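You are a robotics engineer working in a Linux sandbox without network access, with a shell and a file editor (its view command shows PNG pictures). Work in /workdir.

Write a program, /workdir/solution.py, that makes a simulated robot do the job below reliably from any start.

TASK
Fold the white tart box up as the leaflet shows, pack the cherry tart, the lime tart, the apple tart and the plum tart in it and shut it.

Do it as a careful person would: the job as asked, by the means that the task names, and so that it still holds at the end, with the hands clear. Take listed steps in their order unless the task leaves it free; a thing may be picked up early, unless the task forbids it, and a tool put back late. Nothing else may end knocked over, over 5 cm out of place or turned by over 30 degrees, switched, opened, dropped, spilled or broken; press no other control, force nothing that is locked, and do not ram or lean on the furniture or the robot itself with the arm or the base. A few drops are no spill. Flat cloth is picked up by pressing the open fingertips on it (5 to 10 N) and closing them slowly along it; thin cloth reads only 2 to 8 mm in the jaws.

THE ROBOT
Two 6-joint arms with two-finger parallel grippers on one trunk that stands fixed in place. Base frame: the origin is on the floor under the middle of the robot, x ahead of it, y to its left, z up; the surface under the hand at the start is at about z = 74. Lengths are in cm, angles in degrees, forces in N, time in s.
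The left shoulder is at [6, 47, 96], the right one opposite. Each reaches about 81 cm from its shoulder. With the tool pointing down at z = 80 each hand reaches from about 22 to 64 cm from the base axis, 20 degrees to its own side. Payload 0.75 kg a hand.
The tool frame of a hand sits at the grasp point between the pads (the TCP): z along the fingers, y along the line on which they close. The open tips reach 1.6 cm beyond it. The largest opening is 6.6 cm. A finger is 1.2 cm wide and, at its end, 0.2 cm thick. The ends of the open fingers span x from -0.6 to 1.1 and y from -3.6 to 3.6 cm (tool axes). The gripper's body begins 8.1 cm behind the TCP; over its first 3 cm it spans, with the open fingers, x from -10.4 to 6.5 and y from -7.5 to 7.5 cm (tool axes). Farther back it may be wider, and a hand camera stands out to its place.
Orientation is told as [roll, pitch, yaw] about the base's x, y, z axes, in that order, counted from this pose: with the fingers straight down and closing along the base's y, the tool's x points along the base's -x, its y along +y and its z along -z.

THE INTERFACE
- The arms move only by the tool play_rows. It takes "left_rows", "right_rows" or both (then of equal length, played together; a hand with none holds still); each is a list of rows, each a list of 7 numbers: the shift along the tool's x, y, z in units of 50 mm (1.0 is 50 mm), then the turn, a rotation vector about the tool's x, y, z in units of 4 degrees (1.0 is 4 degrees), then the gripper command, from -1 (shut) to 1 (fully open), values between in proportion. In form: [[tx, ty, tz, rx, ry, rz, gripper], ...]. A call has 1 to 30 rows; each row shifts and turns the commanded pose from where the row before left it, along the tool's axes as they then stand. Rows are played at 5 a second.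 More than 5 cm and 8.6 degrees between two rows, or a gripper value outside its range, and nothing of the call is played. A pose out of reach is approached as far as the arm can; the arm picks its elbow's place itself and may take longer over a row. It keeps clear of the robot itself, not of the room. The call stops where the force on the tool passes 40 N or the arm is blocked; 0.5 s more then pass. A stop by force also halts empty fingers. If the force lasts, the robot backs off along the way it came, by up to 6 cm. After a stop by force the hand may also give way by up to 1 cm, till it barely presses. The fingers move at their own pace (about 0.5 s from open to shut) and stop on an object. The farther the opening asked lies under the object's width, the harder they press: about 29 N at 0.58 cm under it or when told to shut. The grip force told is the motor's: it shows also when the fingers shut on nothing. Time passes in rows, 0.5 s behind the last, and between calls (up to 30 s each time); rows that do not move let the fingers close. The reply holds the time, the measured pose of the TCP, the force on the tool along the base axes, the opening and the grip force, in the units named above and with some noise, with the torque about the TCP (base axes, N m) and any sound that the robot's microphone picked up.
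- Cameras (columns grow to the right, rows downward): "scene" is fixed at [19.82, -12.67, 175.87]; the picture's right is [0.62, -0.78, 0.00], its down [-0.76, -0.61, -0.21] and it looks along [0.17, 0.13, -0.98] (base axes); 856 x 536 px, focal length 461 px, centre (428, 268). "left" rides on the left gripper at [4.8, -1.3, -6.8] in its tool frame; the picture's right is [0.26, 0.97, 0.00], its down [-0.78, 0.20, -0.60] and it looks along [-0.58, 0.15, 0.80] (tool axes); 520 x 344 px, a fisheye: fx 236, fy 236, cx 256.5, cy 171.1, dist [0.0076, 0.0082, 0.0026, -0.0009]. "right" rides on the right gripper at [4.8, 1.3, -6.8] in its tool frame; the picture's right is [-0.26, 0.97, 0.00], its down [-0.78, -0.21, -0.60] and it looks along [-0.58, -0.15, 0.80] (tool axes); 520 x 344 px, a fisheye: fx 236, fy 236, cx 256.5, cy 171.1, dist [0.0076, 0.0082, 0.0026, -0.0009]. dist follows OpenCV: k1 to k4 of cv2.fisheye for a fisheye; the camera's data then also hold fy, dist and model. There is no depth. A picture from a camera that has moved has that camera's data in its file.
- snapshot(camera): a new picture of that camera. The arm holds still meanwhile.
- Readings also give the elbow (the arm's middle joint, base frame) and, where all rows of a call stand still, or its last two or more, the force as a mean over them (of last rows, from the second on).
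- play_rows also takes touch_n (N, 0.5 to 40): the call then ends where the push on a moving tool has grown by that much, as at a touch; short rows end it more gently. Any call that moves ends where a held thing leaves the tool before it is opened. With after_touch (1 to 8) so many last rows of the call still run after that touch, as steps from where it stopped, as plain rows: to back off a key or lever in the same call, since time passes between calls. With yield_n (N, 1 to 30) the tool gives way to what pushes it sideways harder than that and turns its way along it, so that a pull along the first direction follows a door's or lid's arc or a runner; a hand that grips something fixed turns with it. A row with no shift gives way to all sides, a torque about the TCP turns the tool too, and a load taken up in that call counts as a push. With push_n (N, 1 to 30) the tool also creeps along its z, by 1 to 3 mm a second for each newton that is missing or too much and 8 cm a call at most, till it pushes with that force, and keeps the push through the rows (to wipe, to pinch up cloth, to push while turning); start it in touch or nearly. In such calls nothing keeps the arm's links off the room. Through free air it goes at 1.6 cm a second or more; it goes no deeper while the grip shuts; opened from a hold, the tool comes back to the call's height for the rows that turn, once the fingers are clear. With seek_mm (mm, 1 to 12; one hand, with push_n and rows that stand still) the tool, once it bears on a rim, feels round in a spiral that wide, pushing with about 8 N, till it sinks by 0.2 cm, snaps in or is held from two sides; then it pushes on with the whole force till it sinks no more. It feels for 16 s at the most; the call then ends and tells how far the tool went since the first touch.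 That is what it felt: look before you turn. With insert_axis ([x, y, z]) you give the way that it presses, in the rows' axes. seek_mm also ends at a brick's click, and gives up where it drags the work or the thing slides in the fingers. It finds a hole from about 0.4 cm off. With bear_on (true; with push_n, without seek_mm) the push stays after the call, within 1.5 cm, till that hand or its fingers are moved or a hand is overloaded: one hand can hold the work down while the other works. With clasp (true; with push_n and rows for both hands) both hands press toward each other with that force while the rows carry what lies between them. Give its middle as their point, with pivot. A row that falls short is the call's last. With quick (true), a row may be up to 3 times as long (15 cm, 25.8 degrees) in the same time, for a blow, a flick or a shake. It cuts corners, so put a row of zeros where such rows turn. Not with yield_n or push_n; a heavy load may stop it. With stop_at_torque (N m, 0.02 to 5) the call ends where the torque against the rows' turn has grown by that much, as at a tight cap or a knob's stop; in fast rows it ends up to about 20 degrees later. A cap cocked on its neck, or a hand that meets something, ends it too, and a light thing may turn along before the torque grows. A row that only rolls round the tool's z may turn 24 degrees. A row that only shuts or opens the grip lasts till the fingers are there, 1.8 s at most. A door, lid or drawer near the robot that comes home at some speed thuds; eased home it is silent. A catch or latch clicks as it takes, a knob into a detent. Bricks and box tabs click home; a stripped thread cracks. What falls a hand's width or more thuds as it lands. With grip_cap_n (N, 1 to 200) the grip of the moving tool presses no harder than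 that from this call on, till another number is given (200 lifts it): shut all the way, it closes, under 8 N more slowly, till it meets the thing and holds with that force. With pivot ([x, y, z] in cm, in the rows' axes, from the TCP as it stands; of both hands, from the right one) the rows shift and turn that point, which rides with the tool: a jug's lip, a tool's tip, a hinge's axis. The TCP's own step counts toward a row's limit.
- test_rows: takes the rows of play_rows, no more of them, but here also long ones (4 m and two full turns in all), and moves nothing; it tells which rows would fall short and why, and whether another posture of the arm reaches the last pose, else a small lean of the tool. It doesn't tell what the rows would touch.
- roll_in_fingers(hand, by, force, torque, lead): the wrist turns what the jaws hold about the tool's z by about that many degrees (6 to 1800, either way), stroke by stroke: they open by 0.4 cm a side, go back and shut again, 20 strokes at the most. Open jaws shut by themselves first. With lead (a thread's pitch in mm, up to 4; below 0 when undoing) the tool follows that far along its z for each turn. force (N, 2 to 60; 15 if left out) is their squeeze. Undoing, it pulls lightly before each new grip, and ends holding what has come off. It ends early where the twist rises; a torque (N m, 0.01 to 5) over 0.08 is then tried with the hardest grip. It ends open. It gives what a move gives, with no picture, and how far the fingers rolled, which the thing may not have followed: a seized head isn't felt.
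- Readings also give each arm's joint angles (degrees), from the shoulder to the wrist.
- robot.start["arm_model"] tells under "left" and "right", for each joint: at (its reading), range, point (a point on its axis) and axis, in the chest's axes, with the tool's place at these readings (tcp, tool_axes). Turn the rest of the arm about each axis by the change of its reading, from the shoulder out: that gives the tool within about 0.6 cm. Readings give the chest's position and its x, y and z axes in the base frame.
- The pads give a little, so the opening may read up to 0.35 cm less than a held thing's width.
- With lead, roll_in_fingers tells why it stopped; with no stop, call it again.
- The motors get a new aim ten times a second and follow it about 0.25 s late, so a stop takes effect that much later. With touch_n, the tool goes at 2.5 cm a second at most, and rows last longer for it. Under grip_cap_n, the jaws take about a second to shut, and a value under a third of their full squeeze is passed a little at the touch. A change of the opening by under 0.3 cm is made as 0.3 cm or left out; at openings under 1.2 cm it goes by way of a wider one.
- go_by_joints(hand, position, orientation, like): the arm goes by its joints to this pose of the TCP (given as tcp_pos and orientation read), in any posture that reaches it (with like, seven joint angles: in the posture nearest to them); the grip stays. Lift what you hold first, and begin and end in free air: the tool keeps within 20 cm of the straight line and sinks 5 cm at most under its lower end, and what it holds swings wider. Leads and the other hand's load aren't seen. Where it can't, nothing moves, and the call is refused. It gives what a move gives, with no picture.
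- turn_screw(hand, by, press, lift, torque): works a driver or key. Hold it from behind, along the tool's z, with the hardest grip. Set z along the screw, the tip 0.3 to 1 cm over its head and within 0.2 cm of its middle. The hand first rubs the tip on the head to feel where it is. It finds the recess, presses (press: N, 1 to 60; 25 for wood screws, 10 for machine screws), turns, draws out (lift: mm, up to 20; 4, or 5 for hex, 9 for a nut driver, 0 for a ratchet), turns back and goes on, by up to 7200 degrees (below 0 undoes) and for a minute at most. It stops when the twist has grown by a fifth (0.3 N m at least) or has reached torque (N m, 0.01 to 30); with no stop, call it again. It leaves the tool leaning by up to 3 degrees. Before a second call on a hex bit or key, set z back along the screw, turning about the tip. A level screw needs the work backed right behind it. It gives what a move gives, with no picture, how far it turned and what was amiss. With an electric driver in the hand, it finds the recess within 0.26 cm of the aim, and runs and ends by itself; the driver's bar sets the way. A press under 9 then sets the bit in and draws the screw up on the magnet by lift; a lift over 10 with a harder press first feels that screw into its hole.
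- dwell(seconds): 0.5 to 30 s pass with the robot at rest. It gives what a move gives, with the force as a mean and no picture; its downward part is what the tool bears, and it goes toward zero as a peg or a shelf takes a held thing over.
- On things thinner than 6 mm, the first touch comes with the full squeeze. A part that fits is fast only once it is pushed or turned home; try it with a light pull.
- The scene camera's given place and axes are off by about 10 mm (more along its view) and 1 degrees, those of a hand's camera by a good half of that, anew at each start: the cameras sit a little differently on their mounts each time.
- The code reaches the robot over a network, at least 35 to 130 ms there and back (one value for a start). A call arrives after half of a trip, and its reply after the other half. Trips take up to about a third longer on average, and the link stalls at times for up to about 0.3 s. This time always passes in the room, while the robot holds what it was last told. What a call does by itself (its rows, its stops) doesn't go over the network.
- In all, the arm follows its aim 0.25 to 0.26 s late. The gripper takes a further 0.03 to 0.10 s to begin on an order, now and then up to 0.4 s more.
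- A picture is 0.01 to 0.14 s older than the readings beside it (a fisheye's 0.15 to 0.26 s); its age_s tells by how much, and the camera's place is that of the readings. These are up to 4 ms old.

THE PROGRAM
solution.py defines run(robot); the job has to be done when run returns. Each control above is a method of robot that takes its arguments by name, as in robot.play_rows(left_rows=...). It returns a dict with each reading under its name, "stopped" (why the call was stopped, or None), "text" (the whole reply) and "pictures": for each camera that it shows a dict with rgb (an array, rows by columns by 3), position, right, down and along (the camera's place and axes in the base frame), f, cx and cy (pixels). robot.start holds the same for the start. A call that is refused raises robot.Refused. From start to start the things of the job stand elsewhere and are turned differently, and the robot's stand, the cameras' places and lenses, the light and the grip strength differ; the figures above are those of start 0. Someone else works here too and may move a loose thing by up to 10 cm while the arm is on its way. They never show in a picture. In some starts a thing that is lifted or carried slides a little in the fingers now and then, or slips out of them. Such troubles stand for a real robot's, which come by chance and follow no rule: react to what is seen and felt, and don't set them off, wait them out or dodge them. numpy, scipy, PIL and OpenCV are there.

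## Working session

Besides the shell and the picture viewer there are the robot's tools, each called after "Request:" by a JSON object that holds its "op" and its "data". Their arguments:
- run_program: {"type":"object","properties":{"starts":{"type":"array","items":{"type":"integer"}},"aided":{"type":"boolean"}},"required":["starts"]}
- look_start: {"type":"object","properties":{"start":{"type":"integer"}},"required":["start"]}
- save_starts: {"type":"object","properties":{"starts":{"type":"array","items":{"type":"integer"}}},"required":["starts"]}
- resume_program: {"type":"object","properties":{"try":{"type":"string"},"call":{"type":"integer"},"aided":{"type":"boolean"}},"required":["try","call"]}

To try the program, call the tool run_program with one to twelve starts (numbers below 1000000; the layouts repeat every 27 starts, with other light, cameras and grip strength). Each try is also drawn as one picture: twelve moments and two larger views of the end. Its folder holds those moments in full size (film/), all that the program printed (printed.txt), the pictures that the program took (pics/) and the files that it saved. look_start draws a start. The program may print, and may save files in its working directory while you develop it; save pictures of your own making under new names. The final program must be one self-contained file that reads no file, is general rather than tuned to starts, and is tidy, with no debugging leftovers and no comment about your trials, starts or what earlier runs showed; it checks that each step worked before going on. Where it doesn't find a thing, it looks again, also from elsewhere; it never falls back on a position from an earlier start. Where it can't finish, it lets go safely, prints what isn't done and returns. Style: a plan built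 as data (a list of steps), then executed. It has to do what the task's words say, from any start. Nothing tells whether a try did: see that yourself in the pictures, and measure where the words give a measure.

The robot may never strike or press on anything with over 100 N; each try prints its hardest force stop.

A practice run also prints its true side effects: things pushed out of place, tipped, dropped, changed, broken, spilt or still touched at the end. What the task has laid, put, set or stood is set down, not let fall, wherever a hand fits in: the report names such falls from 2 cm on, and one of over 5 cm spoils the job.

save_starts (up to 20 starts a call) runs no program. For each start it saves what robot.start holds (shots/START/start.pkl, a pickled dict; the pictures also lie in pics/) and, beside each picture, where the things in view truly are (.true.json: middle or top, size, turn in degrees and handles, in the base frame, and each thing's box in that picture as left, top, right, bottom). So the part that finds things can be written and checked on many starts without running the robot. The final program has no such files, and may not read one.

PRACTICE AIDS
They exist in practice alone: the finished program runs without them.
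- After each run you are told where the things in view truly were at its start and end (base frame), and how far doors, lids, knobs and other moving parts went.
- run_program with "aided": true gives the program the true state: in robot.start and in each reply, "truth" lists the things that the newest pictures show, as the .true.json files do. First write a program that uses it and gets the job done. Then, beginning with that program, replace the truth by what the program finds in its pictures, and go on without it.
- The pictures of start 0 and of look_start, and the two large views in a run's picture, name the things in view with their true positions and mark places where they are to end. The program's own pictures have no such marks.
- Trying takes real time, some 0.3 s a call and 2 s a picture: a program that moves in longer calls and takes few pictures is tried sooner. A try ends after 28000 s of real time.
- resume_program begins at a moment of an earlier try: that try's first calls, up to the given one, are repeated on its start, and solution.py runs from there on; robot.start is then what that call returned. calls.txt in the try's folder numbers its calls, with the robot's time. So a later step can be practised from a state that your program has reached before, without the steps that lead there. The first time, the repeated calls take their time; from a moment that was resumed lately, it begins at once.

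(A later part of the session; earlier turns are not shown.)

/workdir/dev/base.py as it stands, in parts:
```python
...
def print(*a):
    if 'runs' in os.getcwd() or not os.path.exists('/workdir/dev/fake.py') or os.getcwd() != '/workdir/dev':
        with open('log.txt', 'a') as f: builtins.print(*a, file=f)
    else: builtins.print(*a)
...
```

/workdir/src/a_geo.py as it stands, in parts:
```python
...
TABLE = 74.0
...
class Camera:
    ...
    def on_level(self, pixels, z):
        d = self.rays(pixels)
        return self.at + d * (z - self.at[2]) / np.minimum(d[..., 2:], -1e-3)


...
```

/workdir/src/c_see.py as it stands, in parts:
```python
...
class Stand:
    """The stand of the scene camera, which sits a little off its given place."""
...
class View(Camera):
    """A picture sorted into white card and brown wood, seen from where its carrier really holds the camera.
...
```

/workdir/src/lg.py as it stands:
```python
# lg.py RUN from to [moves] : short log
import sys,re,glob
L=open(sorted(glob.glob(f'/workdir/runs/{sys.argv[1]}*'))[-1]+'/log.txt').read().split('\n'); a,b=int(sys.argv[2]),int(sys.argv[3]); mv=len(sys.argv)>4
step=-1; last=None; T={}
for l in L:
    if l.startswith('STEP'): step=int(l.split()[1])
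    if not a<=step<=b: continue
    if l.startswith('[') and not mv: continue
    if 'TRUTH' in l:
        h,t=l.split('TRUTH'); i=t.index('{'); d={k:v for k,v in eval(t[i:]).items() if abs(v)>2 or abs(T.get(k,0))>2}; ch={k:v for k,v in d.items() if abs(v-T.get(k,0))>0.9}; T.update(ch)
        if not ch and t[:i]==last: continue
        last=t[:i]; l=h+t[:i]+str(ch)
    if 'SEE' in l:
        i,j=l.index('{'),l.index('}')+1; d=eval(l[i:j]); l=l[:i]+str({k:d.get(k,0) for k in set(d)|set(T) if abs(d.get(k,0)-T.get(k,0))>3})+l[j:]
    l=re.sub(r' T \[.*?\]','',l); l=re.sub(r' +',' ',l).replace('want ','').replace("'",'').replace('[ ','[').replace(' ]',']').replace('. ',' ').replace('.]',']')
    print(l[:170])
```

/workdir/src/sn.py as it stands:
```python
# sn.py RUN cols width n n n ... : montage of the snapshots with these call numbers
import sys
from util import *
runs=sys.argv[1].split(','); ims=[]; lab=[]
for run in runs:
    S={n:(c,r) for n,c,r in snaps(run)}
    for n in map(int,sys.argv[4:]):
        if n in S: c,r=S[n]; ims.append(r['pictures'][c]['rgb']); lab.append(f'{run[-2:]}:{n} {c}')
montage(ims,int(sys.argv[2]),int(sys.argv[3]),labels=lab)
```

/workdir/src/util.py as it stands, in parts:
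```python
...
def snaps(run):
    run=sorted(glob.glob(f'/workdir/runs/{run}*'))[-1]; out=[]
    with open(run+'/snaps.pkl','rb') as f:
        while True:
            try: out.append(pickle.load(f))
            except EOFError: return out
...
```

```bash
cd /workdir/src; python3 lg.py 057_start21 2 9 | cut -c1-150; python3 lg.py 057_start16 8 9 | cut -c1-150
```

```text
STEP 2 after call 26 t=26 make_room []
 ASIDE lime [44.5 -36.5] 1.2
 [29] right ([46.6, 4.0, 74.1], -29.0, 0) {}
 TART lime right lean 0 looks 30 45 merit 0.82 [44.5 -29.5] [44.64 -29.32] -> [44.5 -36.5]
 SET lime [44.5 -36.5] [44.33 -36.43]
STEP 3 after call 42 t=49 drag_box []
 [45] left ([41.1, 2.3, 74.2], -3.0, 0) {}
 SEE [40.98 2.34 -3.86] {} 0.76
 [49] left ([40.4, 2.6, 74.2], 0.0, 0) {}
 SEE [40.28 2.59 -0.58] {} 0.76
STEP 4 after call 50 t=67 crease_panel [inner, 22, 90, 1, 0]
 SEE [40.31 2.45 -0.43] {} 0.66
 stroke 1 0 44
 [61] left ([40.4, 2.2, 74.2], -1.0, 0) {inner: 15.7}
 SEE [40.24 2.06 -0.98] {} 0.66
 stroke 1 0 44
 [69] left ([40.5, 1.7, 74.2], -1.0, 0) {inner: 31.5}
 SEE [40.35 1.57 -0.92] {} 0.64
STEP 5 after call 72 t=97 drag_box []
STEP 6 after call 72 t=97 crease_panel [side+, 80, 147, 1, 6.3]
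 SEE [40.32 1.65 -1.01] {} 0.66
 stroke -1 0 44
 !!EASE 78 left [-3.1 7] [-40.87 89.23 2.08 -1.47 90.45 50.14]
 !! [left hand out of reach, approached as far as the arm can: row 5 (row 5: joint 2 at its end (1 is at the shoulder); short by 1.7 cm and 0.0 degree
 RETRY a pose is out of reach
 !!EASE 79 left [-1.7 12] [-40.65 78.67 2.08 -1.2 100.36 50.16]
 SEE [40.3 1.67 -1.01] {} 0.67
 stroke -1 0 44
 !!EASE 89 left [-3.1 7] [-40.87 89.23 2.08 -1.47 90.45 50.15]
 !! [left hand out of reach, approached as far as the arm can: row 5 (row 5: joint 2 at its end (1 is at the shoulder); short by 1.7 cm and 0.0 degree
 RETRY a pose is out of reach
 !!EASE 90 left [-1.7 11] [-40.93 78.67 2.08 -1.26 100.57 49.87]
 SEE [40.32 1.66 -1.02] {} 0.66
 stroke -1 0 44
 !!EASE 100 left [-3.1 7] [-40.86 89.23 2.08 -1.47 90.45 50.17]
 !! [left hand out of reach, approached as far as the arm can: row 4 (row 4: joint 2 at its end (1 is at the shoulder); short by 0.9 cm and 0.0 degree
 RETRY a pose is out of reach
 !!EASE 101 left [-1.7 11] [-40.7 78.67 2.08 -1.26 100.44 50.09]
 SEE [40.31 1.67 -1.01] {} 0.67
 stroke -1 0 44
 !!EASE 111 left [-3.1 7] [-40.86 89.23 2.08 -1.47 90.45 50.16]
 !! [left hand out of reach, approached as far as the arm can: row 5 (row 5: joint 2 at its end (1 is at the shoulder); short by 1.7 cm and 0.0 degree
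 RETRY a pose is out of reach
 !!EASE 112 left [-1.8 11] [-40.46 78.68 2.08 -1.39 100.58 50.21]
FAILED a pose is out of reach

STEP 8 after call 124 t=194 crease_panel [side-, 80, 147, 1, 5]
 [127] left ([37.1, 2.5, 74.2], 7.0, 0) {inner: 32.3, side+: 82.5, front ear+: -6.6}
 [129] left ([37.1, 2.5, 74.2], 7.0, 0) {back ear+: -6.7}
 SEE [37.11 2.46 6.96] {side-: 47.0} 0.68
 stroke 1 0 44
 [134] right ([37.5, 2.4, 74.2], 6.0, 0) {}
 [137] left ([37.8, 2.2, 74.2], 7.0, 0) {}
 SEE [37.69 2.15 6.85] {side-: 28.7, back ear-: 8.1, front ear-: 6.0} 0.72
 stroke 1 0 44
 [145] left ([30.7, 1.2, 91.8], 14.0, 65) {}
 [147] left ([42.0, 2.7, 92.0], 14.0, 65) {}
 SEE [36.59 1.25 3.16] {side-: 41.0, back ear-: 7.9, front ear-: 6.0} 0.03
 stroke 1 0 44
 [152] right ([37.4, 1.7, 75.3], 4.0, 10) {}
 [155] left ([29.6, 1.0, 91.7], 13.0, 65) {}
 [157] left ([41.0, 1.9, 92.0], 13.0, 65) {}
 SEE [36.45 1.48 0.11] {side-: 54.2, back ear-: -4.2} 0.02
 stroke 1 0 40
 [162] right ([37.3, 1.4, 75.7], 1.0, 13) {}
 [165] left ([29.5, 1.6, 91.7], 11.0, 64) {}
 [167] left ([40.8, 2.0, 92.0], 11.0, 65) {back: -2.1}
 SEE [36.24 1.25 -0.48] {side-: 55.7, back ear-: -5.2} 0.02
 stroke 1 0 40
 [172] right ([37.2, 1.2, 75.6], 1.0, 13) {}
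 [175] left ([29.4, 1.4, 91.7], 10.0, 64) {}
 [177] left ([40.6, 1.7, 92.1], 11.0, 65) {}
 SEE [36.25 0.71 -0.98] {side-: 56.1, back ear-: -5.0} 0.02
 stroke 1 0 40
 [182] right ([37.2, 0.6, 75.6], 1.0, 13) {}
 [185] left ([29.5, 1.0, 91.8], 10.0, 64) {}
 [187] left ([40.5, 1.0, 92.0], 11.0, 65) {}
 SEE [36.33 0.83 -0.89] {side-: 56.5, back ear-: -5.1} 0.02
 stroke 1 0 40
 [192] right ([37.2, 0.7, 75.6], 1.0, 13) {}
 [195] left ([29.5, 1.1, 91.6], 11.0, 63) {}
 [197] left ([40.7, 1.2, 92.0], 12.0, 65) {}
 SEE [36.33 0.34 -1.09] {side-: 56.1, back ear-: -5.3} 0.02
 stroke 1 0 40
 [202] right ([37.3, 0.3, 75.6], 1.0, 13) {}
 [205] left ([38.4, 0.1, 74.2], 3.0, 0) {}
 SEE [38.37 0.1 3.06] {side-: 34.6, front ear-: 8.4} 0.66
 stroke 1 -9 44
 [212] right ([38.7, 0.1, 74.1], 2.0, 0) {}
 [215] left ([39.3, -0.2, 74.2], 2.0, 0) {}
 SEE [39.32 -0.2 2.35] {side-: 9.8, back ear-: 5.2} 0.66
 stroke 1 0 36
 [223] left ([39.9, -0.6, 74.1], 1.0, 0) {}
 SEE [39.88 -0.62 1.19] {back ear-: 4.3} 0.66
 RETRY the side- would not fold
FAILED the side- would not fold
```

```bash
cd /workdir/src; grep EDGE /workdir/runs/057*/log.txt; python3 sn.py 057_start16,057_start0 3 520 127 129 130 175 177 178 215 217 218 | tail -1
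```

```text
/workdir/runs/057_start0/log.txt:   EDGE 26.25
/workdir/runs/057_start16/log.txt:   EDGE 31.0
/workdir/runs/057_start21/log.txt:   EDGE 31.0
(1560, 1376)
```

View /tmp/m.png

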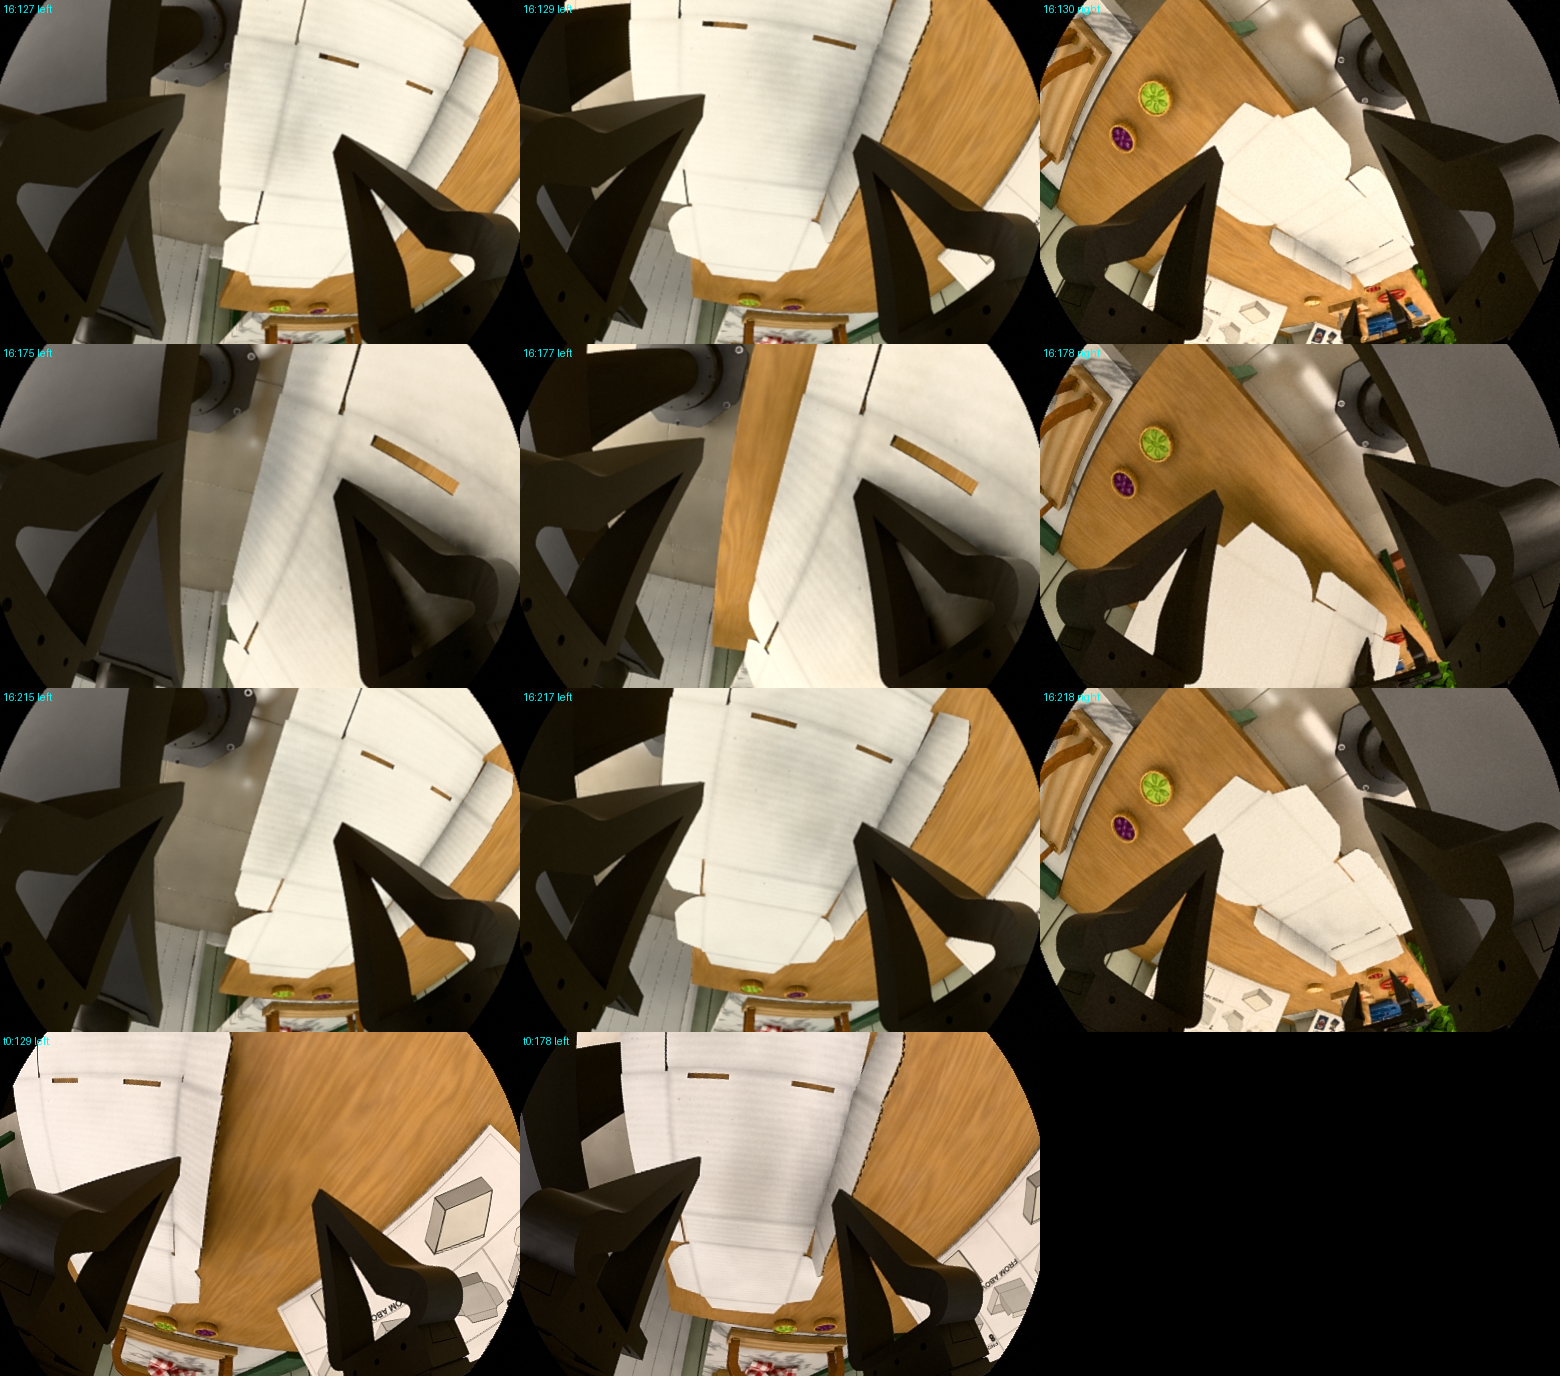

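```bash
cd /workdir/src; cat > t27.py <<'E'
from g_pack import *
from util import *
G=dict(globals())
px=np.stack(np.meshgrid(np.arange(520),np.arange(344)),-1)
for d in ['057_start0','057_start16','057_start15','057_start21','046_start9','045_start19','029_start100','028_start46','028_start73','026_start10','026_start13','026_start26','024_start3']:
    try: S=[x for x in snaps(d) if x[1]!='scene' and x[0]<=14]
    except Exception as e: continue
    out=[]; edges=[]
    for n,c,r in S[:6]:
        v=View(r['pictures'][c],Stand()); P=v.on_level(px,TABLE)
        band=np.abs(P[...,1])<25
        w=(v.wood>.9)&band&(P[...,0]>15)&(v.smooth[...,0]>100)
        edges.append(np.percentile(P[...,0][w],0.5))
    e=np.median(edges)
    for n,c,r in S[:6]:
        v=View(r['pictures'][c],Stand()); P=v.on_level(px,TABLE); band=np.abs(P[...,1])<25
        on=(v.card>.9)&(P[...,0]>e+2)&(P[...,0]<60)&band
        m=band&(P[...,0]<e-2)&(P[...,0]>e-12)&(v.blue>40)
        if m.sum()>300 and on.sum()>300: out.append(v.blue[m]/np.percentile(v.blue[on],60))
    print(d,round(e,1),np.percentile(np.concatenate(out),[5,25,50,75,90,97]) if out else None)
E
python3 t27.py
```

```text
057_start0 26.2 [0.33 0.56 0.99 1.1  1.14 1.2 ]
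057_start16 31.0 [0.42 0.52 0.76 0.92 0.97 1.02]
057_start15 30.4 [0.28 0.41 0.54 0.81 0.91 1.01]
057_start21 31.0 [0.35 0.46 0.6  0.88 1.   1.04]
046_start9 25.5 [0.34 0.95 1.02 1.07 1.22 1.36]
045_start19 23.9 [0.29 0.6  0.77 0.93 1.05 1.13]
029_start100 23.2 [0.39 0.67 0.76 0.88 1.26 1.51]
028_start46 23.3 [0.33 0.64 0.8  1.07 1.19 1.46]
028_start73 23.8 [0.32 0.64 0.73 0.91 1.12 1.23]
026_start10 26.4 [0.3  0.73 0.92 1.1  1.25 1.46]
026_start13 27.5 [0.39 0.82 0.95 1.04 1.13 1.19]
026_start26 25.0 [0.39 0.48 0.56 0.75 0.94 1.02]
024_start3 21.8 [0.24 0.6  0.64 0.69 0.89 0.97]
```

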